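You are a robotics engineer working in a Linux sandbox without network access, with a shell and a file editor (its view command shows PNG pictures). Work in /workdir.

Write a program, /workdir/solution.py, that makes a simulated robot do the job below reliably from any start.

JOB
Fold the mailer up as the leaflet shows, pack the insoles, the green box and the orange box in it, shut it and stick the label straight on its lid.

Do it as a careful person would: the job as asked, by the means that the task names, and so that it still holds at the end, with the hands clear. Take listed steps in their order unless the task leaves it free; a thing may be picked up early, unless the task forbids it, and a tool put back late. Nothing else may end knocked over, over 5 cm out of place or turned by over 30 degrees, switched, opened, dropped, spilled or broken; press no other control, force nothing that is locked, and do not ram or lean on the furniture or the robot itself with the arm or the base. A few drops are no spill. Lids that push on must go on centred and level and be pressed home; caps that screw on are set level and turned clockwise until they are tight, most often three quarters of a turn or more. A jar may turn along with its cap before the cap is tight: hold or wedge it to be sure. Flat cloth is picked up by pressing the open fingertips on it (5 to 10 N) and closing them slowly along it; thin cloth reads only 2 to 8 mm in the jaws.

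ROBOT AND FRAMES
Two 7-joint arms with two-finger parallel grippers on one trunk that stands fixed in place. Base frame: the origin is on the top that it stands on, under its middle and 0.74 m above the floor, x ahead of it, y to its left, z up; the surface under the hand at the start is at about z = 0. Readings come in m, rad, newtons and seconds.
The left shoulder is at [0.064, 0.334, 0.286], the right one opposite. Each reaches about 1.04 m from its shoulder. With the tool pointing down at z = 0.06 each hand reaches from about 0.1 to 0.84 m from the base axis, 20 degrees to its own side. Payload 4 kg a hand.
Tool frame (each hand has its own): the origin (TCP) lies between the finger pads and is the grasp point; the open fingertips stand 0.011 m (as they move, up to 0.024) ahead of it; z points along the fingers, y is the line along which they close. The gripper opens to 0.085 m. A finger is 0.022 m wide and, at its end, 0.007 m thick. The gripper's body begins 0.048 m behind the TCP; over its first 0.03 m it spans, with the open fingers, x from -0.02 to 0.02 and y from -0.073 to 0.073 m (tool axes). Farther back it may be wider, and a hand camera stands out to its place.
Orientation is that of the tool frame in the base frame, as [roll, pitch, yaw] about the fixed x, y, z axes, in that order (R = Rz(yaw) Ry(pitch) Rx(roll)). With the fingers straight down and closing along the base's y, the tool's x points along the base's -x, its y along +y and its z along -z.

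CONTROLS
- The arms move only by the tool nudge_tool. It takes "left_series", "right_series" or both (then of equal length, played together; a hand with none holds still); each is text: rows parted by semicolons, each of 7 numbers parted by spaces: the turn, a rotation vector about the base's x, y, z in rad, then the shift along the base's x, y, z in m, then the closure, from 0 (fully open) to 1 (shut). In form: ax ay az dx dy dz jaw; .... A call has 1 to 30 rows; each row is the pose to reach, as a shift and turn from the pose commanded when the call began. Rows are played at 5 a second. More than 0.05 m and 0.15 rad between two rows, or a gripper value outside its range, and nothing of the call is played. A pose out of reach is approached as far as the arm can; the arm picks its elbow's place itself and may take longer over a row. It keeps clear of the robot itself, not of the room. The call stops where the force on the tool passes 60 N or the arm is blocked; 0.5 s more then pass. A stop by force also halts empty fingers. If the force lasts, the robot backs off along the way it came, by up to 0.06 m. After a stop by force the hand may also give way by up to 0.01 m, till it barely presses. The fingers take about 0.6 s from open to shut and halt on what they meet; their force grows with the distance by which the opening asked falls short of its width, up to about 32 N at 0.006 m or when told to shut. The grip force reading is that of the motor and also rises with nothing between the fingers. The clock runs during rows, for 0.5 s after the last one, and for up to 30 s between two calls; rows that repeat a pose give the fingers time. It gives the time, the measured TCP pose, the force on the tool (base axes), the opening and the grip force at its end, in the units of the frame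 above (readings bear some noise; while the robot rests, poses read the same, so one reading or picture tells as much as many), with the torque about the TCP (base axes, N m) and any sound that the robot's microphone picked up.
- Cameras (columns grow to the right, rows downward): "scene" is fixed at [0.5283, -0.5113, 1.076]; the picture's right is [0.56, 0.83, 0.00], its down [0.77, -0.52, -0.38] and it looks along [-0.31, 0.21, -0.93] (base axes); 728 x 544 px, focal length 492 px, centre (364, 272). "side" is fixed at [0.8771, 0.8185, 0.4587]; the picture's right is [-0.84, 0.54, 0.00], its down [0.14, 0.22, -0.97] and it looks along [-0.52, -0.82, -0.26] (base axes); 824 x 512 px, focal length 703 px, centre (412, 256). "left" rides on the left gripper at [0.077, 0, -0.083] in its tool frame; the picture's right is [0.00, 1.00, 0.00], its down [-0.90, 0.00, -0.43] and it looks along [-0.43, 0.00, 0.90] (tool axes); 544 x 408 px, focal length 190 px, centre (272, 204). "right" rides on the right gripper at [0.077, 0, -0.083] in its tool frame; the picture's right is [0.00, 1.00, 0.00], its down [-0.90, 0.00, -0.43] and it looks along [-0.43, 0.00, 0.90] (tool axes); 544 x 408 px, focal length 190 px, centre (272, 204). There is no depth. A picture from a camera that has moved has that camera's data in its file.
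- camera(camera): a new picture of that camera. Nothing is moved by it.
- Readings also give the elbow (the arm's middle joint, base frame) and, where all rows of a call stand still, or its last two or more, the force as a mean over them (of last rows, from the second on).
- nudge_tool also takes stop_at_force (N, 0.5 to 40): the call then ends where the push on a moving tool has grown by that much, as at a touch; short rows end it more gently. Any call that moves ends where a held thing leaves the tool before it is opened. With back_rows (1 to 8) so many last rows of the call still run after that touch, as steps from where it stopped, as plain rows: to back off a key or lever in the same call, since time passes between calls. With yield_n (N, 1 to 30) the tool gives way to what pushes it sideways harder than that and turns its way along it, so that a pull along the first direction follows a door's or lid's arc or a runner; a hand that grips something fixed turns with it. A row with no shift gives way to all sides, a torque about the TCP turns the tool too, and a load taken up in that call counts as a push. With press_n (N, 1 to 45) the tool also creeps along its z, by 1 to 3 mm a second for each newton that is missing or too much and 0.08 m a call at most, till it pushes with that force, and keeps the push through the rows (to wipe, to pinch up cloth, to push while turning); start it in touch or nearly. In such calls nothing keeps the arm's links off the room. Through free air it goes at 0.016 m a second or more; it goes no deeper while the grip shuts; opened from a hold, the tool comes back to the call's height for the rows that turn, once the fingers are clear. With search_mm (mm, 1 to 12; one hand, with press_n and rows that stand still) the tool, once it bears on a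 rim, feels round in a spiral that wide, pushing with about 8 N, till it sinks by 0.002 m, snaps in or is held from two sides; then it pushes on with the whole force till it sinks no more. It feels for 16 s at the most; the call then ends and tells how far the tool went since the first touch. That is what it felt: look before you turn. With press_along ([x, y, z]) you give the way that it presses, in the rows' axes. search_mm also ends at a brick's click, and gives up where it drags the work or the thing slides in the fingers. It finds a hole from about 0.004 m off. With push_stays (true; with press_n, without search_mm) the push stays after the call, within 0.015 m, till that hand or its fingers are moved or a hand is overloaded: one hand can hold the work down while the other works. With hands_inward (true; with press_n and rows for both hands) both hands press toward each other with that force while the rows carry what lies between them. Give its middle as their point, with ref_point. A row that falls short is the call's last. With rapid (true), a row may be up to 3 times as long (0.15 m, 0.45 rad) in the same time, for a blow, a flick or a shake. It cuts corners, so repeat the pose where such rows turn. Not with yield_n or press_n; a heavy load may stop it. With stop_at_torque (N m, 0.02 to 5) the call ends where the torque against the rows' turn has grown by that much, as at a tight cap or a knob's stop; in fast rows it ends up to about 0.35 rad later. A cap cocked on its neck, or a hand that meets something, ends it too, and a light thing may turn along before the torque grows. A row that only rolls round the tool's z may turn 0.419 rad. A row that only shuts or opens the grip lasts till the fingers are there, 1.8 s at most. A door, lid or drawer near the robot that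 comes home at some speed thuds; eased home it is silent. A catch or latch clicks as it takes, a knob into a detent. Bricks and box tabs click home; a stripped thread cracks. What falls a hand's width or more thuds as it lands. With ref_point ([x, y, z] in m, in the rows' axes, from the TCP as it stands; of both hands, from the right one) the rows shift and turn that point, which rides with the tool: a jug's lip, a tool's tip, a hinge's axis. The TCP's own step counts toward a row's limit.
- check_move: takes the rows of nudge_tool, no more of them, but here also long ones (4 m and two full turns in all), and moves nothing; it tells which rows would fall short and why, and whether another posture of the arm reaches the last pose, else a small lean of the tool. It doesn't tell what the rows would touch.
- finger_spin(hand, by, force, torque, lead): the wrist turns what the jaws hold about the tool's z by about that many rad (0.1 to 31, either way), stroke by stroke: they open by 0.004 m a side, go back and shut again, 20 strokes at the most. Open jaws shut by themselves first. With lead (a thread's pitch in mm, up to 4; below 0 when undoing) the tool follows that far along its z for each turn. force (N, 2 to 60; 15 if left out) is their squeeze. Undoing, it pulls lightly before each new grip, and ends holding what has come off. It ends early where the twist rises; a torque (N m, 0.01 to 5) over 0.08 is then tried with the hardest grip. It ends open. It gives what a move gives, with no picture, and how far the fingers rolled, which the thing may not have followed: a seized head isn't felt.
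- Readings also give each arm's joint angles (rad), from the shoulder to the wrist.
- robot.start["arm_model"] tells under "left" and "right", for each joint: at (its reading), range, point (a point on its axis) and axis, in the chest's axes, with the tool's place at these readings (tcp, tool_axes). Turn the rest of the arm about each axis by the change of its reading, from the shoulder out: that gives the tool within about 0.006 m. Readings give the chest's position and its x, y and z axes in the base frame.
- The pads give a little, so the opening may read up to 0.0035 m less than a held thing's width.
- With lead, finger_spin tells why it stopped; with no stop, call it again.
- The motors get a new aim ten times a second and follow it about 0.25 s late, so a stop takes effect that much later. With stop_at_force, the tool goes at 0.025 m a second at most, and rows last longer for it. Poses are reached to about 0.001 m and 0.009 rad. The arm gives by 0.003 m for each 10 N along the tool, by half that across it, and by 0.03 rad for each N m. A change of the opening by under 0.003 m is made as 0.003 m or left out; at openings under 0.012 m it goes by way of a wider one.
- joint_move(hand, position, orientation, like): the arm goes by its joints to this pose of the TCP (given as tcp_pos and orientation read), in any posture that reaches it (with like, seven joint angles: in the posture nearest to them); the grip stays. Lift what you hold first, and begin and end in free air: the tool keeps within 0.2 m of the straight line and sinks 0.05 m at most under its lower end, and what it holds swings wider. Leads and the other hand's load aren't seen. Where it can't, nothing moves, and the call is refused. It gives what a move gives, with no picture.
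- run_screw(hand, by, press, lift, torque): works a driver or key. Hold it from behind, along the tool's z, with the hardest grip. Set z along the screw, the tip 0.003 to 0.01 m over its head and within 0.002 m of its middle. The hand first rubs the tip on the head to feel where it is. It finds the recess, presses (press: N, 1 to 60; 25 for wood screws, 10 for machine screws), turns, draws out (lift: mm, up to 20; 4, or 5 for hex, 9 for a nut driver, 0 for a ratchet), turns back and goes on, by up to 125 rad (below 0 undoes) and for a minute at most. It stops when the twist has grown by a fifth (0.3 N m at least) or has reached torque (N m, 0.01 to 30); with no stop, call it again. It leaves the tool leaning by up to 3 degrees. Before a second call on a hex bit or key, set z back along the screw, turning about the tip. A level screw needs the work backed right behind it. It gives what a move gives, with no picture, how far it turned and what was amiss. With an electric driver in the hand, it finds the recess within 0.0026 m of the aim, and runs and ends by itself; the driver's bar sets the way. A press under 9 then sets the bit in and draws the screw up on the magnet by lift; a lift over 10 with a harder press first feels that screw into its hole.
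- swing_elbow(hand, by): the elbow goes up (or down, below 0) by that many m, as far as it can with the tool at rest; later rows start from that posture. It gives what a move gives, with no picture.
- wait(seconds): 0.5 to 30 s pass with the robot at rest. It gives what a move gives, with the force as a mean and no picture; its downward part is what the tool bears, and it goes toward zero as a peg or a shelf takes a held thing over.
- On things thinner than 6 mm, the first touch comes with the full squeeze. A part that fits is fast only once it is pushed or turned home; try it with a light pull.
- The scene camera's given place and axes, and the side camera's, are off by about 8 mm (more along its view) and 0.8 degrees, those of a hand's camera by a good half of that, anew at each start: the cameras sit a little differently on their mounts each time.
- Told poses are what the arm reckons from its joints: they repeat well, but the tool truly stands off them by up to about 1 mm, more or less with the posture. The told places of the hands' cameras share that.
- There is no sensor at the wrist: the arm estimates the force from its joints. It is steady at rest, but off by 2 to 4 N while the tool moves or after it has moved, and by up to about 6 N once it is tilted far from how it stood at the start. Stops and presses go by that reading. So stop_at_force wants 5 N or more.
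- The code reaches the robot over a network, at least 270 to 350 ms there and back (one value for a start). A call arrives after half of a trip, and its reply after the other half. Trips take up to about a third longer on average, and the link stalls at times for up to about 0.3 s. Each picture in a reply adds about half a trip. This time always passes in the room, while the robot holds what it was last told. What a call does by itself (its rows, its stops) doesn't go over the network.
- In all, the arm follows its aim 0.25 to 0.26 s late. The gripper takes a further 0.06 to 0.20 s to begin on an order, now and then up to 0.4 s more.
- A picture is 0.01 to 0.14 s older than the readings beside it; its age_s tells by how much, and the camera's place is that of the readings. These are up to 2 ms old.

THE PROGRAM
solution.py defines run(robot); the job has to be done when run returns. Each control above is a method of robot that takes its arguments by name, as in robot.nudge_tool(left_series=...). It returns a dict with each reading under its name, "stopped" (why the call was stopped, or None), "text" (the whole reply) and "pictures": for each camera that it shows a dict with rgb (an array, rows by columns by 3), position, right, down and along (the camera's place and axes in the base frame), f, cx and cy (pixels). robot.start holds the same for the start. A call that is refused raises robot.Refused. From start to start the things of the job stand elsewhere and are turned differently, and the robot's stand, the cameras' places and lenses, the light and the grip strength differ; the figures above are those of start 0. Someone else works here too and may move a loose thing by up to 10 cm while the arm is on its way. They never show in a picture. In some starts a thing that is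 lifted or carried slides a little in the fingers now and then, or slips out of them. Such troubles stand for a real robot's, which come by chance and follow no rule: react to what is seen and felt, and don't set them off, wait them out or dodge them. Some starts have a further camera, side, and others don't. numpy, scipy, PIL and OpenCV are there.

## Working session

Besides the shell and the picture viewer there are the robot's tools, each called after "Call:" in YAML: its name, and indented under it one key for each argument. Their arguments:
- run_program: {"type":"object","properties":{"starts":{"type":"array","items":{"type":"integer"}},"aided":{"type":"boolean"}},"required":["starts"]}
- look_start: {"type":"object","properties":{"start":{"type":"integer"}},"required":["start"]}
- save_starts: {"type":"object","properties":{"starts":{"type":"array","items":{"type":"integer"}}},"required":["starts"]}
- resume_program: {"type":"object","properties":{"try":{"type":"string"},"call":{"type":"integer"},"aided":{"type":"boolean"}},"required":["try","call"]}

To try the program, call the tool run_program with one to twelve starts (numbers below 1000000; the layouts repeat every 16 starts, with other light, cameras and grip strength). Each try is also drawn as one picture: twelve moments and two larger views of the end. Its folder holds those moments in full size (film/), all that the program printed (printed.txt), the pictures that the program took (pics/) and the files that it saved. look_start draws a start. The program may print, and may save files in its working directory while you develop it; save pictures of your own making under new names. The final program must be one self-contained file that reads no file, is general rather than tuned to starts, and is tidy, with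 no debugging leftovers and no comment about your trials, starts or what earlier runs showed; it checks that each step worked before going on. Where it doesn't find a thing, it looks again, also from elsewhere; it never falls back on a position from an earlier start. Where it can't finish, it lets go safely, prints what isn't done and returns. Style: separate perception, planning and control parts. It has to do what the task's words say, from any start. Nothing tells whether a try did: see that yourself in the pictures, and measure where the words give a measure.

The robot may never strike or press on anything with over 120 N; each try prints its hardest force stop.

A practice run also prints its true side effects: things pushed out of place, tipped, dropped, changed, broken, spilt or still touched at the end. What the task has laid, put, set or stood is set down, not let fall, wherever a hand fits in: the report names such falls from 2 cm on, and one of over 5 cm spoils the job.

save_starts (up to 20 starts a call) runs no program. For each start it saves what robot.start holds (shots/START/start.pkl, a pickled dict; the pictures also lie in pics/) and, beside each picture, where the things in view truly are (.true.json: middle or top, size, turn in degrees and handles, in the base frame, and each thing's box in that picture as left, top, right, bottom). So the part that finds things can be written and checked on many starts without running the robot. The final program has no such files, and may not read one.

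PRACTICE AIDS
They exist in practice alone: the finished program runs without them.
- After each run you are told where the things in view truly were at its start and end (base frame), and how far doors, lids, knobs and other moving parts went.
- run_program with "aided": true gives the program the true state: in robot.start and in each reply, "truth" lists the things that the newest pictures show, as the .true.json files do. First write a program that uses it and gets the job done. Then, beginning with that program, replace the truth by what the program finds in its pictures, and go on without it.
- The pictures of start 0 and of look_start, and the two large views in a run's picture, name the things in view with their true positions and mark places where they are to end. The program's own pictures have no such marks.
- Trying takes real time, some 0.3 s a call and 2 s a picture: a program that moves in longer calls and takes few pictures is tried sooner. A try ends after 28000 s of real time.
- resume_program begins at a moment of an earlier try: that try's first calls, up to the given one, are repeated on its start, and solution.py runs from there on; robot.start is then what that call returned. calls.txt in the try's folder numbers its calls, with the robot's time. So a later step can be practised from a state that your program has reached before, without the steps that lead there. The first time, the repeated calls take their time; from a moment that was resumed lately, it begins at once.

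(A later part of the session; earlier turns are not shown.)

```bash
cd /workdir && cat src/s_job.py
```

```text
# ======================================================================================================
# Control: the job
# ======================================================================================================

TRIES = 5

# How the lid may stand if it has not shut: sprung back, with its flap outside the front wall, or still open.
LID_MISHAPS = [{"lid": lid, "tuck": tuck} for lid, tuck in ((76, 100), (50, 64), (55, 20), (15, 82))]


def both(name, angle):
    return {(name, side): angle for side in (1, -1)}


class Job:
    """Each step begins with the hands free, skips what is done already, and raises Trouble where a check fails."""

    def __init__(self, robot):
        self.rig = Rig(robot)
        self.room = Room(self.rig.arms)
        self.eyes = Eyes(robot.start["pictures"])
        self.mailer = self.label = None
        self.folds = {}
        self.goods = {}
        self.packed = []
        self.peeled = False
        self.places = {}

    # ---- looking

    def views(self, *hands):
        poses = {hand: self.rig.pose(hand) for hand in HANDS}
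        return [self.eyes.view(hand, self.rig.picture(hand), poses) for hand in hands or HANDS]

    def locate(self, *hands):
        self.check({}, hands, otherwise=())

    def check(self, meant, hands=HANDS, otherwise=({},), within=12):
        """Finds the mailer anew, and checks the angles of what has just been folded."""
        place, angles = self.eyes.find_mailer(self.views(*hands), self.mailer, self.folds, [meant, *otherwise])
        if place is None:
            raise Trouble("the mailer is not where it was")
        moved, self.mailer = place.distance(self.mailer), place
        amiss = [name for name in meant if abs(angles[name] - meant[name]) > within]
        self.folds.update(angles if amiss else meant)
        if amiss:
            raise Trouble("; ".join(f"the fold {name} is at {angles[name]:.0f} degrees" for name in amiss))
        if moved > 0.025:
            raise Trouble("the mailer has moved")

    def follow(self, hand):
        """Keeps track of the mailer while the other hand carries something to it."""
        with contextlib.suppress(Trouble):
            self.locate(hand)

    def lacks(self, name, angle):
        return self.folds.get(name, 0) < angle

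    def survey(self):
        """Finds all that is still needed, from one pair of places after another."""
        for stations in survey_stations(self.rig.aim):
            for hand, pose in stations.items():
                self.rig.repose(hand, pose)
                self.rig.move(hand, [pose])
                self.eyes.calibrate(hand, self.rig.picture(hand), self.rig.pose(hand))
            missing = self.look_around(self.views())
            if not missing:
                self.places = choose_places(self.room)
                return
        raise Trouble("not found: " + ", ".join(missing))

    def look_around(self, views):
        """Notes where the things are, and returns the names of those that the views do not show."""
        if self.folds:
            mailer, _ = self.eyes.find_mailer(views, self.mailer, self.folds, [{}])
        elif mailer := self.eyes.find_blank(views):
            self.room.bench_front = find_bench_front(views, mailer)
        label = self.label if self.peeled else self.eyes.find_label(views)
        self.goods = {goods: self.eyes.find_goods(views, goods) for goods in GOODS if goods not in self.packed}
        missing = [goods.name for goods, seen in self.goods.items() if not seen]
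        missing += [name for name, place in (("mailer", mailer), ("label", label)) if not place]
        if not missing:
            self.mailer, self.label = mailer, label
            self.room.things["feeder"] = feeder_block(label)
            for goods, seen in self.goods.items():
                self.room.things.setdefault(goods.name, board_block(goods, seen.place))
        return missing

    # ---- moves in the mailer's frame

    def travel(self, *ways, place=None):
        self.rig.travel(**{way.hand: (place or self.mailer).carry(way.poses) for way in ways})

    def stroke(self, *ways, place=None):
        for way in ways:
            self.rig.move(way.hand, (place or self.mailer).carry(way.poses))

    def repose(self, way, swivel=0, place=None):
        self.rig.repose(way.hand, (place or self.mailer).carry(way.poses)[0], swivel)

    def rise(self, height, *hands):
        goals = {hand: [self.rig.aim[hand].at_height(height)] for hand in hands if self.rig.aim[hand].tip[2] < height}
        self.rig.travel(**goals)

    def step_aside(self, side):
        way = aside(side)
        self.travel(way)
        if self.rig.twisted(way.hand):
            self.repose(way)

    def hold(self, way, force, slant=-0.5):
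        """Presses with a fingertip; the arm's own give makes the force."""
        pose = self.mailer.carry(way.poses)[0]
        touch = pose.shifted((abs(pose.axes[2, 0]) * PAD[0] + 0.001) * Z)
        press, sink = slant * pose.axes[:, 2] * [1, 1, 0] - Z, force / 3300
        self.rig.move(way.hand, [0.2, touch.shifted(0.012 * Z), 0.04, touch, touch.shifted(sink * press)])
        felt = self.rig.read(way.hand, "force")[2]
        if felt < force - 4:
            self.rig.move(way.hand, [touch.shifted(sink * min(force / max(felt, 1), 2) * press)], 0.04)
        if self.rig.read(way.hand, "force")[2] < force / 2:
            raise Trouble("the finger found nothing to press on")

    def unhold(self, way):
        aim = self.rig.aim[way.hand]
        self.rig.move(way.hand, [aim.shifted(0.025 * Z + 0.011 * aim.axes[:, 2] * [1, 1, 0])], 0.06)
        self.rig.settle(way.hand)

    def crease(self, plan, seconds):
        """Bends a panel and keeps it so while the crease sets."""
        self.stroke(plan.bend)
        self.rig.wait(seconds)
        self.stroke(plan.relax)

    def pinch(self, way, thickness):
        self.stroke(way)
        if abs(self.rig.read(way.hand, "width") - thickness) > 0.6 * thickness:
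            raise Trouble("the fingers missed the card")

    def carry(self, hand, stage, lift=0):
        """Slides the mailer, which a hand holds, to its place for a stage."""
        grip, goal = self.mailer.own_pose(self.rig.aim[hand]), self.places[stage]
        if goal.distance(self.mailer) > 0.008:
            raised = grip.shifted(lift * Z)
            self.rig.move(hand, self.mailer.carry([raised]) + goal.carry([raised, grip]))
            self.mailer = goal
            if self.rig.read(hand, "width") < 0.4 * CARD:
                raise Trouble("the mailer slipped from the fingers")

    # ---- the walls

    def lift_edge(self, plan):
        for _ in range(TRIES):
            self.travel(plan.worker_comes, plan.holder_comes)
            self.locate()
            self.hold(plan.hold, 32)
            self.locate(plan.lift.hand)
            self.stroke(plan.lift)
            pushed = self.rig.read(plan.lift.hand, "force")
            self.stroke(plan.leave)
            if (pushed - self.rig.read(plan.lift.hand, "force")) @ self.mailer.axes @ plan.radial > 3.5:
                return
            self.unhold(plan.hold)
        raise Trouble("the card's edge did not come up")

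    def fold_front(self):
        plan = self.room.best_plan(plans_front(), self.mailer)
        if self.lacks("front", 15):
            self.lift_edge(plan)
            self.folds["front"] = 23
        else:
            self.travel(plan.worker_comes, plan.holder_comes)
            self.hold(plan.hold, 32)
        self.crease(plan, 6)
        self.unhold(plan.hold)
        self.folds.update(both("front ear", -11))
        self.rise(0.1, *HANDS)
        self.check({"front": 84})

    def bring(self, stage):
        """Slides the mailer by its front wall to its place for a stage, unless it lies there."""
        if self.places[stage].distance(self.mailer) > 0.011:
            plan = plan_drag(1, 0)
            self.rise(0.1, *HANDS)
            self.travel(aside(-1), place=self.places[stage])
            self.travel(plan.comes)
            self.locate()
            self.pinch(plan.grip, CARD)
            self.carry(plan.grip.hand, stage)
            self.stroke(plan.release)
            self.locate()

    def fold_back(self):
        self.bring("back")
        lift, plan = plan_tuck_lift(), plan_back()
        self.repose(lift.ready, lift.swivel)
        if self.lacks("tuck", 15):
            self.lift_edge(lift)
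            self.folds["tuck"] = 23
            self.unhold(lift.hold)
        self.travel(plan.holder_comes, plan.worker_comes)
        self.check({"tuck": 23}, otherwise=())
        self.hold(plan.hold, 34)
        self.crease(plan, 6)
        self.unhold(plan.hold)
        self.folds.update({"front": 80, "lid": 3, **both("back ear", -15)})
        self.rise(0.09, "right")
        self.step_aside(1)
        self.check({"back": 86})

    def fold_side(self, side):
        if self.lacks(("inner", side), 15):
            self.bring(("lift", side))
            lift = plan_side_lift(side)
            self.lift_edge(lift)
            self.folds["inner", side] = 23
            self.unhold(lift.hold)
        clamp, roll = plan_clamp(side), plan_roll(side)
        self.clamp(clamp, roll.looks)
        self.carry(clamp.grip.hand, ("roll", side), 0.004)
        self.travel(roll.looks)
        self.locate(HAND_AT[side])
        if self.lacks(("outer", side), 80):
            self.fold_ears(side, roll)
            self.roll_wall(side, roll)
        if side < 0:
            lid = plan_open_lid()
            self.travel(lid.comes)
            self.crease(lid, 1)
        self.step_aside(side)
        self.carry(clamp.grip.hand, ("lift", -1) if side > 0 else "pack", 0.004)
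        self.stroke(clamp.release)
        self.step_aside(-side)
        self.check({} if side > 0 else {"lid": -24}, otherwise=())

    def clamp(self, plan, other_way):
        self.rise(0.1, *HANDS)
        for side, hand in HAND_AT.items():
            if self.rig.read(hand, "joint angles")[5] < 0:
                self.step_aside(side)
        self.travel(plan.comes, other_way)
        for hand in HANDS:
            self.rig.raise_elbow(hand)
        self.locate()
        self.pinch(plan.grip, CARD)
        self.folds["front"] = 90

    def fold_ears(self, side, roll):
        for name, end, seconds in (("back ear", 1, 7), ("front ear", -1, 3)):
            if self.lacks((name, side), 85):
                ear = plan_ear(side, end)
                self.travel(ear.comes)
                self.crease(ear, seconds)
        if side > 0:
            self.travel(roll.goes_behind)
            self.stroke(roll.right_back)
        self.travel(roll.looks)
        self.check({("back ear", side): 92, ("front ear", side): 92}, [HAND_AT[side]])

    def roll_wall(self, side, roll):
        self.travel(roll.comes)
        clicks = self.rig.clicks
        self.folds.update({("outer", side): 52, ("top", side): 50, ("inner", side): 45})
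        self.stroke(roll.raise_wall, roll.curl, roll.pinch)
        if self.rig.read(HAND_AT[side], "width") > 0.0115:
            self.stroke(roll.rock_out)
        self.stroke(roll.rock_in, roll.release)
        if self.rig.clicks == clicks:
            raise Trouble("the tab did not click home")
        self.travel(roll.looks)
        self.folds["back"] = 89
        self.check({(name, side): 90 for name in ("outer", "top", "inner")}, [HAND_AT[side]], within=20)

    # ---- the goods

    def lies_in_mailer(self, goods):
        return self.eyes.lies_in_mailer(self.views("right"), goods, CARD + GOODS_HEIGHT * len(self.packed), self.mailer)

    def pack(self, goods):
        self.step_aside(1)
        self.set_down(goods, self.pick_up(goods))
        if not self.lies_in_mailer(goods):
            self.stroke(sweep_rim(self.mailer.own_pose(self.rig.aim["right"]).axes))
            if not self.lies_in_mailer(goods):
                raise Trouble("it does not lie in the mailer")
        self.packed.append(goods)

    def transfer(self, goods):
        neighbours = [goods_block(other, self.goods[other]) for other in GOODS[GOODS.index(goods) + 1:]]
        return plan_transfer(self.rig.arms["right"], goods, self.goods[goods], self.mailer,
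                             [mailer_block(self.mailer), *neighbours])

    def come_over(self, goods):
        """Brings the open hand down over one of the goods, following it if it is moved."""
        rig, near = self.rig, False
        for _ in range(2 * TRIES):
            was, take = self.goods[goods], self.transfer(goods).take
            over = ajar(take).shifted(0.025 * Z) if near else take.opened(FULL_GAP).at_height(0.09)
            height = max(0.09, rig.aim["right"].tip[2])
            rig.travel(right=[rig.aim["right"].at_height(height), over.at_height(0.09), over])
            seen = self.eyes.find_goods(self.views("right"), goods, was.top - GOODS_HEIGHT, was.place)
            if seen:
                self.goods[goods] = seen
            elif not near:
                break
            moved = seen.place.distance(was.place, np.pi) if seen else np.inf
            if near and moved < 0.008:
                return
            near = moved < 0.02
        raise Trouble("it is not where it was")

    def pick_up(self, goods):
        """Returns the pose, in the mailer's frame, in which the held thing would stand on its floor."""
        rig = self.rig
        rig.travel(right=[Pose(self.mailer.to_base(mm(-200, -30, 120)), rig.aim["right"].axes, FULL_GAP)])
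        self.come_over(goods)
        plan = self.transfer(goods)
        take = plan.take
        rig.travel(right=[ajar(take).shifted(0.024 * Z)])
        rig.lower("right", ajar(take))
        if rig.aim["right"].tip[2] > take.tip[2] + 0.005:
            raise Trouble("there was no room for the fingers")
        rig.move("right", [take.opened(take.gap + 0.003), take.squeezing()], 0.06)
        width = self.held_width()
        if plan.by_an_end:
            rig.move("right", [rig.aim["right"].shifted(0.035 * plan.away)], 0.04)
            raise Trouble("it first had to be drawn clear of its neighbour")
        rig.move("right", [take.opened(width).squeezing().at_height(0.1)], 0.12)
        self.held_width()
        return plan.put

    def held_width(self):
        width = float(self.rig.read("right", "width"))
        if width < 0.012:
            raise Trouble("it is not between the fingers")
        return width

    def set_down(self, goods, grip):
        rig, put = self.rig, grip.opened(self.held_width()).squeezing()
        self.travel(Way("right", [put.at_height(0.1).shifted(mm(-200, -15, 0))]))
        self.held_width()
        self.follow("left")
        self.travel(Way("right", [put.at_height(0.1)]))
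        self.stroke(Way("right", [put.at_height(0.085)]))
        low = self.mailer.carry([put.shifted((0.035 if self.packed else 0.029) * Z)])[0]
        rig.lower("right", low)
        loose = Pose.from_tcp(rig.aim["right"].tcp, low.axes, grip.gap + goods.play)
        clear = loose.shifted(0.02 * Z).opened(min(loose.gap + 0.008, FULL_GAP))
        rig.move("right", [loose, loose, loose, 0.04, clear, 0.2, clear.at_height(0.11)])

    # ---- the lid

    def fold_flaps(self, side):
        """Folds a wing in, and before the first wing the tuck flap."""
        wall, wing = plan_wall_grip(-side), plan_wing(side)
        self.step_aside(side)
        self.travel(wall.comes)
        self.locate()
        self.pinch(wall.grip, 0.010)
        self.carry(wall.grip.hand, ("wing", side))
        if self.lacks("tuck", 65):
            self.fold_tuck()
        self.travel(wing.comes)
        self.check({"lid": -10, "tuck": 82})
        self.crease(wing, 3)
        self.step_aside(side)
        self.check({("wing", side): 91, "lid": -13})
        self.carry(wall.grip.hand, ("wing", 1) if side < 0 else "shut")
        self.stroke(wall.release)

    def fold_tuck(self):
        plan = plan_tuck(self.folds["lid"], self.folds["tuck"])
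        self.travel(plan.comes)
        self.rig.raise_elbow("right")
        self.locate()
        self.pinch(plan.grip, CARD)
        self.crease(plan, 4)
        self.stroke(plan.release)
        self.folds["wing", -1] = -10

    def shut(self):
        plan = plan_shut(self.folds["lid"], self.folds["tuck"])
        if self.lacks("lid", 85):
            self.close_lid(plan)
        self.travel(plan.looks)
        self.check({"lid": 89}, ["right"], LID_MISHAPS, within=7)

    def close_lid(self, plan):
        self.travel(plan.holder_comes, plan.worker_comes)
        self.repose(plan.ready, 0.3)
        self.locate()
        self.hold(plan.hold, 25, slant=0.5)
        self.locate()
        if self.lacks("lid", 62) or self.lacks("tuck", 80):
            self.stroke(plan.catch, plan.guide)
            if self.rig.read("left", "width") > 0.045:
                self.rig.let_go()
                return
        else:
            self.stroke(plan.descend)
        self.crease(plan, 8)
        self.rig.move("right", [self.rig.aim["right"].shifted(0.03 * Z)], 0.04)

    # ---- the label

    def peel_label(self):
        self.room.things["mailer"] = mailer_block(self.mailer)
        plan = self.room.best_plan([plan_peel(1)], self.label, but=["feeder"])
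        self.rig.travel(left=[self.rig.aim["left"].at_height(0.2).shifted(0.1 * Y)])
        self.repose(plan.ready, place=self.label)
        label = self.eyes.find_label(self.views("left"), self.label)
        if not label:
            raise Trouble("the label is not where it was")
        self.label = label
        self.travel(plan.comes, place=label)
        label = self.eyes.find_label(self.views("left"), label)
        if not label or label.distance(self.label, np.pi) > 0.007:
            raise Trouble("the label has moved")
        self.stroke(plan.grip, plan.peel, place=self.label)
        return label_grip(plan.side)

    def stick_label(self):
        grip = self.peel_label()
        plan = plan_stick(grip)
        self.travel(plan.other_looks)
        self.follow("right")
        self.travel(plan.comes, plan.other_looks)
        grip = self.eyes.find_held_label(self.views("right"), self.rig.pose("left"), grip)
        if not grip:
            raise Trouble("the label is not between the fingers")
        self.peeled, plan = True, plan_stick(grip)
        self.stroke(plan.lay, plan.pin, plan.release, plan.dab)
        self.travel(plan.inspect)
        label = self.eyes.find_stuck_label(self.views("right"), self.mailer)
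        if not label or norm(label.origin - self.mailer.origin) > 0.015:
            print("The label does not lie on the middle of the lid.")
        elif abs(wrap(label.yaw - self.mailer.yaw, np.pi)) > rad(5):
            print("The label does not lie straight.")

    # ---- the whole

    def steps(self):
        return [("fold the front wall up", self.fold_front),
                ("fold the back wall up", self.fold_back),
                *[(f"fold the {which} side in", partial(self.fold_side, side)) for which, side in (("first", 1), ("second", -1))],
                *[(f"pack the {goods.name}", partial(self.pack, goods)) for goods in GOODS],
                *[(f"fold the {which} wing in", partial(self.fold_flaps, side)) for which, side in (("first", -1), ("second", 1))],
                ("shut the lid", self.shut),
                ("stick the label on", self.stick_label),
                ("make sure that the lid stays shut", self.shut)]

    def attempt(self, name, step):
        """Tries a step; after a failure the hands let go, and all is looked at anew."""
        for count in range(TRIES):
            try:
                if count or not self.mailer:
                    self.survey()
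                step()
                return True
            except (Trouble, self.rig.robot.Refused) as trouble:
                print(f"While trying to {name}: {trouble}")
                self.rig.let_go()
        return False


def run(robot):
    job = Job(robot)
    steps = job.steps()
    while steps and job.attempt(*steps[0]):
        steps.pop(0)
    print("Not done: " + "; ".join(name for name, _ in steps) if steps else "All steps are done.")
```

```bash
cd /workdir && cat src/c_edges.py src/d_mount.py src/e_card.py
```

```text
# ======================================================================================================
# Perception: fitting the edges of a model to pictures
# ======================================================================================================
# A model's edges are cut into pieces. A piece is four points: its two ends, a point a little outside of
# its middle, and its middle moved to one face of the card (the middle itself on an edge without depth).
# A model is a function from its parameters to an array of pieces.

PROFILE_STEP = 0.5  # pixels
PROFILE_MARGIN = 7


class View:
    """A picture and its camera; the columns of axes are the picture's right, its down and the line of sight."""

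    def __init__(self, picture, position=None, axes=None, balls=()):
        self.rgb = np.asarray(picture["rgb"], np.float32)
        self.focal, self.centre = picture["f"], vec(picture["cx"], picture["cy"]) - 0.5
        self.position = vec(*picture["position"]) if position is None else position
        self.axes = np.transpose([picture[name] for name in ("right", "down", "along")]) if axes is None else axes
        self.balls = np.reshape(balls, (-1, 4))
        self.middling = min(np.median(brightness(self.rgb[::4, ::4])), np.log(130))

    def project(self, points):
        seen = (points - self.position) @ self.axes
        return self.centre + self.focal * seen[..., :2] / np.maximum(seen[..., 2:], 1e-4)

    def colours(self, pixels):
        """The colours at a grid of pixels."""
        pixels = np.clip(pixels, -9999, 9999).astype(np.float32)
        return cv2.remap(self.rgb, pixels, None, cv2.INTER_LINEAR, borderMode=cv2.BORDER_REPLICATE)

    def tones(self, colours):
        """The logarithms of some colours, counted from the picture's middling brightness."""
        return np.log(colours + 4) - self.middling

    def shows(self, points):
        """Which points are inside the picture and not behind a hand."""
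        pixels = self.project(points)
        inside = np.all((pixels > 1) & (pixels < vec(*self.rgb.shape[1::-1]) - 2), axis=-1)
        rays, balls = points - self.position, self.balls[:, :3] - self.position
        along = unit(rays) @ balls.T
        behind = (norm(balls) ** 2 - along ** 2 < self.balls[:, 3] ** 2) & (0 < along) & (along < norm(rays)[..., None])
        return inside & ~behind.any(axis=-1)


def brightness(rgb):
    return np.log(rgb.mean(axis=-1) + 6)


def redness(rgb):
    """A tint that is higher on the card than on the bench, in the light and in the shade."""
    return np.log(rgb + 4) @ np.float32([1, -1.4, 0.4])


def outline_pieces(corners, depth=0.0, longest=0.016):
    """The pieces round a level polygon, which lies halfway through something of the given depth."""
    ahead = np.roll(corners, -1, axis=0)
    up = Z * np.sign(np.cross(corners, ahead)[:, 2].sum())
    pieces = []
    for start, end in zip(corners, ahead):
        stops = np.linspace(start, end, int(np.ceil(norm(end - start) / longest)) + 1)
        for a, b in itertools.pairwise(stops):
            middle = (a + b) / 2
            pieces.append([a, b, middle + 0.001 * np.cross(unit(b - a), up), middle + depth / 2 * Z])
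    return np.array(pieces)


def step_in(tones, blur, floor):
    """How clearly a tone steps up at each place along some profiles, from -1 to 1.
    Slopes, such as soft shadows, do not count, and steps under floor count little."""
    blur /= PROFILE_STEP
    rise = ndimage.gaussian_filter1d(tones, blur, order=1, mode="nearest") * blur * np.sqrt(2 * np.pi)
    up, down = (ndimage.white_tophat(np.maximum(way, 0), size=(1, int(6 * blur) | 1)) for way in (rise, -rise))
    rise = up - down
    return rise / np.hypot(ndimage.maximum_filter1d(abs(rise), int(6 * blur) | 1), floor)


def beyond(steps, pixels):
    """Some profiles' values so many pixels farther out."""
    places = np.arange(steps.shape[1]) + np.rint(pixels[:, None] / PROFILE_STEP).astype(int)
    return np.take_along_axis(steps, np.clip(places, 0, steps.shape[1] - 1), axis=1)


class Profiles:
    """What some views show across the pieces of a model: for each piece and each shift of it, a score."""

    def __init__(self, fit, values, free, reach):
        pieces = fit.model(values)
        nudged = [fit.model(values + 0.01 * fit.spreads * (np.arange(len(values)) == k)) for k in free]
        middles = np.array([each[:, :2].mean(axis=1) for each in (pieces, *nudged)])
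        shifts = np.arange(-reach - PROFILE_MARGIN, reach + PROFILE_MARGIN + PROFILE_STEP / 2, PROFILE_STEP)
        parts = []
        for view in fit.views:
            index = np.flatnonzero(view.shows(pieces[:, :2]).all(axis=1) & fit.unhidden(values, pieces, view))
            index = index[norm(np.diff(view.project(pieces[index, :2]), axis=1)[:, 0]) > 3]
            if len(index):
                colours, normals, widths, lengths = self.sample(view, pieces[index], shifts)
                pixels = view.project(middles[:, index])
                slopes = ((pixels[1:] - pixels[0]) * normals).sum(axis=-1).T / 0.01
                scale = view.focal / norm(middles[0, index] - view.position) / 1000
                parts.append((fit.evidence(colours, widths), slopes, scale,
                              np.sqrt(np.minimum(lengths / 20, 1)), index))
        if not parts:
            parts = [(np.zeros((0, len(shifts))), np.zeros((0, len(free))), *np.zeros((3, 0), int))]
        # slopes: pixels for one spread of each free parameter; scale: pixels for a millimetre
        scores, self.slopes, self.scale, self.weights, self.index = map(np.concatenate, zip(*parts))
        inner = abs(shifts) <= reach
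        self.shifts, self.scores = shifts[inner], scores[:, inner]

    @staticmethod
    def sample(view, pieces, shifts):
        """The mean colours along each piece, outward from the rim of the face that is seen;
        also, in the picture, that outward direction, the width of the cut face and the piece's length."""
        middle = pieces[:, :2].mean(axis=1)
        outward, up, eye = pieces[:, 2] - middle, pieces[:, 3] - middle, view.position - middle
        up = up * np.sign((up * eye).sum(axis=1, keepdims=True))
        cut_seen = (outward * eye).sum(axis=1, keepdims=True) > 0
        a, b, outside, under = view.project(np.array([pieces[:, 0], pieces[:, 1], middle + outward - up * cut_seen,
                                                      middle - 2 * up]) + up)
        normals = unit(b - a)[:, ::-1] * [1, -1]
        normals *= np.sign(((outside - a) * normals).sum(axis=1, keepdims=True))
        across = shifts[:, None] * normals[:, None]
        colours = np.mean([view.colours(point[:, None] + across) for point in np.linspace(a, b, 12)[1:-1]], axis=0)
        return colours, normals, np.maximum(((under - a) * normals).sum(axis=1), 0), norm(b - a)

    def total(self, changes):
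        """The score for each of some changes of the free parameters, counted in their spreads."""
        places = np.rint((changes @ self.slopes.T - self.shifts[0]) / PROFILE_STEP).astype(int)
        within = (places >= 0) & (places < len(self.shifts))
        return (self.scores[np.arange(len(self.scores)), places * within] * within) @ self.weights


class Fit:
    """Finds the parameters with which a model's edges lie on what the views show.
    expected and spreads tell what is known beforehand; a parameter without spread is fixed."""

    def __init__(self, views, model, evidence, expected, spreads, unhidden=lambda *_: True):
        self.views, self.model, self.evidence, self.unhidden = views, model, evidence, unhidden
        self.expected, self.spreads = vec(*expected), vec(*spreads)
        self.values, self.doubts = self.expected.copy(), self.spreads.copy()
        self.score = self.support = 0

    def strain(self, values):
        return (values - self.expected) / np.maximum(self.spreads, 1e-9)

    def search(self, free, cells, steps, reach, span=2.5):
        """Tries a grid of values for some parameters, span spreads each way, and returns them best first.
        The pictures are read anew for each of so many cells; each cell is searched in so many steps."""
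        def grid(count):
            return np.array(list(itertools.product((2 * np.arange(count) + 1) / count - 1, repeat=len(free))))

        changes, options = span / cells * grid(steps), []
        for cell in span * grid(cells):
            values = self.values.copy()
            values[free] += cell * self.spreads[free]
            scores = Profiles(self, values, free, reach).total(changes)
            scores = scores - 0.25 * norm(self.strain(values)[free] + changes) ** 2
            values[free] += changes[scores.argmax()] * self.spreads[free]
            options.append((scores.max(), values))
        options = [values for _, values in sorted(options, key=lambda option: -option[0])]
        self.values = options[0].copy()
        return options

    def begun_at(self, values):
        fit = copy.copy(self)
        fit.values, fit.doubts = values.copy(), self.doubts.copy()
        return fit

    def refine(self, roughness=0.7, sharpness=1.0):
        """Draws each piece to the best edge near it, by least squares.
        roughness is the model's own error in mm; sharpness below 1 trusts the edges more."""
        free = np.flatnonzero(self.spreads)
        for windows in ((3, 2.5, 2, 1.5), (2, 1.5, 1.2), (1.5, 1.2, 1, 1)):
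            seen, change = Profiles(self, self.values, free, 7), np.zeros(len(free))
            error = np.hypot(0.6, roughness * seen.scale)
            for window in windows:
                misses = seen.shifts - (seen.slopes @ change)[:, None]
                near = np.exp(-0.5 * (misses / (window * error[:, None])) ** 2)
                rated = seen.scores * near ** 0.2
                best = np.arange(len(misses)), rated.argmax(axis=1)
                summit = np.exp(12 * rated) * (abs(misses - misses[best][:, None]) < 1.1)
                sure = np.maximum(seen.scores[best], 0) * near[best]
                pull = seen.slopes.T * sure * seen.weights / (sharpness * error) ** 2
                stiffness = pull @ seen.slopes + np.eye(len(free))
                force = pull @ ((summit * misses).sum(axis=1) / summit.sum(axis=1))
                change += np.linalg.solve(stiffness, force - self.strain(self.values)[free] - change)
            self.values[free] += change * self.spreads[free]
        self.doubts[free] = self.spreads[free] * np.sqrt(np.diag(np.linalg.inv(stiffness)))
        self.score = seen.total(change) - 0.25 * norm(self.strain(self.values)) ** 2
        self.support = sure @ seen.weights / (seen.weights.sum() + 2)


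# ======================================================================================================
# Perception: where the hand cameras sit
# ======================================================================================================

# Straight stretches of one half of the open gripper's outline, as its camera sees it: mm in the tool frame.
GRIPPER_OUTLINE = np.reshape([
    (14.1, -69.5, -58.4, 14.0, -71.8, -42.0), (9.2, -65.6, -34.9, 9.3, -59.6, -32.8),
    (9.0, -54.4, -21.7, 9.0, -54.3, -3.7), (11.7, -47.8, 6.9, 11.4, -41.9, 6.9),
    (9.1, -41.0, 7.4, -9.9, -42.3, 9.7), (-8.4, -41.6, 7.9, -8.4, -41.5, -23.7),
    (18.6, -29.5, -48.9, 18.6, -25.3, -53.9), (12.3, -13.2, -49.4, 12.2, -7.6, -49.4),
    (12.4, -5.6, -50.0, 12.4, -0.3, -51.4), (19.2, -29.6, -66.5, 19.1, -38.2, -56.4),
    (-8.2, -59.8, -40.7, -10.0, -58.9, -56.8)], (-1, 2, 3)) / 1000


def find_mount(pictures, pose):
    """A hand camera's position and axes in the tool frame, from the open gripper in some of its pictures.
    The last picture was taken at the given pose."""
    told = View(pictures[-1])
    position, axes = (told.position - pose.tcp) @ pose.axes, pose.axes.T @ told.axes
    ends = np.concatenate([GRIPPER_OUTLINE, GRIPPER_OUTLINE[:, ::-1] * [1, -1, 1]])
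    pieces = np.array([(a, b, (a + b) / 2 + 0.001 * unit(np.cross(b - a, a - position)), (a + b) / 2) for a, b in ends])
    fit = Fit([View(picture, position, axes) for picture in pictures],
              lambda values: (pieces - position - values[:3]) @ turn_by(values[3:]) + position,
              lambda colours, _: step_in(brightness(colours), 1.0, 0.25), np.zeros(6), [0.0065] * 3 + [0.005] * 3)
    fit.search([0, 1, 2], 3, 17, 45)
    fit.refine(roughness=0, sharpness=0.3)
    return position + fit.values[:3], turn_by(fit.values[3:]) @ axes


# ======================================================================================================
# Perception: the mailer
# ======================================================================================================


def card_evidence(colours, widths):
    light, tint = step_in(brightness(colours), 0.8, 0.05), step_in(redness(colours), 1.8, 0.03)
    half = np.where(widths > 0.5, np.maximum(widths, 2.2), 0) / 2
    rims = (abs(beyond(light, widths / 2 - half)) + abs(beyond(light, widths / 2 + half))) / 2
    return 0.8 * rims - 0.4 * beyond(tint, widths) - 0.12


class Card:
    """The mailer's edges, at any place and with any folds."""

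    def __init__(self):
        self.names = list(PANELS)
        self.map = np.full((1200, 1200), 255, np.uint8)  # the panels of the blank, in half millimetres
        for k, panel in enumerate(PANELS.values()):
            cv2.fillPoly(self.map, [np.int32(2 * np.array(panel.outline) + 600)], k)
        pieces, owners = [], []
        for k, panel in enumerate(PANELS.values()):
            for piece in self.around(panel.outline):
                beside = self.panel_at(piece[2])
                if beside == 255:
                    pieces.append(piece)
                    owners.append((k, k))
                elif self.names[beside] == panel.parent:
                    middle = piece[:2].mean(axis=0)
                    for height in (-0.002, 0.0025):
                        pieces.append(np.array([*piece[:2], middle + height / 2 * Z, middle]) + height * Z)
                        owners.append((k, beside))
        for piece in np.concatenate([self.around(slot) for slot in SLOTS]):
            piece[2] = piece[0] + piece[1] - piece[2]
            pieces.append(piece)
            owners.append((0, 0))
        self.flat, self.owners = np.array(pieces), np.array(owners, int).T

    @staticmethod
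    def around(outline):
        return outline_pieces(np.array([mm(x, y, 0) + CARD / 2 * Z for x, y in outline]), CARD)

    def panel_at(self, points):
        x, y = np.moveaxis(np.clip(np.rint(2000 * points[..., :2]) + 600, 0, 1199).astype(int), -1, 0)
        return self.map[y, x]

    def frames(self, values):
        """The panels' turns and shifts in the base frame; values are the place and then the folds."""
        place = Place(*values[:3])
        axes, shifts = map(np.array, zip(*folded(dict(zip(self.names[1:], values[3:]))).values()))
        return place.axes @ axes, place.to_base(shifts)

    def pieces(self, values):
        """A crease's two edges, outside and inside, lie halfway between where its two panels would take them."""
        axes, shifts = (part[self.owners].mean(axis=0) for part in self.frames(values))
        return self.flat @ axes.transpose(0, 2, 1) + shifts[:, None]

    def unhidden(self, values, pieces, view):
        axes, shifts = self.frames(values)
        middle = pieces[:, :2].mean(axis=1)
        up = pieces[:, 3] - middle
        rim = pieces[:, 2] + 1.2 * up * np.sign((up * (view.position - middle)).sum(axis=1, keepdims=True))
        points, eye = (rim - shifts[:, None]) @ axes, (view.position - shifts[:, None]) @ axes
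        crease = self.owners[0] != self.owners[1]
        hidden = crease & (values[2 + self.owners[0]] < 40)
        for face in (0, CARD):
            share = (face - points[..., 2:]) / (eye - points + 1e-9)[..., 2:]
            met = self.panel_at(points + share * (eye - points)) == np.arange(len(axes))[:, None]
            met[self.owners[0], np.arange(len(pieces))] &= crease
            hidden |= (met & (abs(share[..., 0] - 0.5) < 0.5)).any(axis=0)
        return ~hidden

    def fit(self, views, place, folds, fresh=(), widely=False):
        """Fits the mailer within about 12 mm of a place, or widely around it.
        The fresh folds may be far from the given angles."""
        names = self.names[1:]
        spreads = (0.045, 0.045, 0.25) if widely else (0.005, 0.005, 0.035)
        rough = Fit(views, self.pieces, card_evidence, [*place.origin[:2], place.yaw, *(folds.get(n, 0) for n in names)],
                    [*spreads, *(8 if name in fresh else 2.5 * (name in folds) for name in names)], self.unhidden)
        fits = [rough.begun_at(values) for values in rough.search([0, 1, 2], *((8, 13, 40) if widely else (2, 9, 24)))[:4]]
        for fit in fits:
            for k, name in enumerate(names, 3):
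                if name in fresh:
                    fit.search([k], 5, 9, 20, span=3)
            fit.refine()
        return max(fits, key=lambda fit: fit.score)
```

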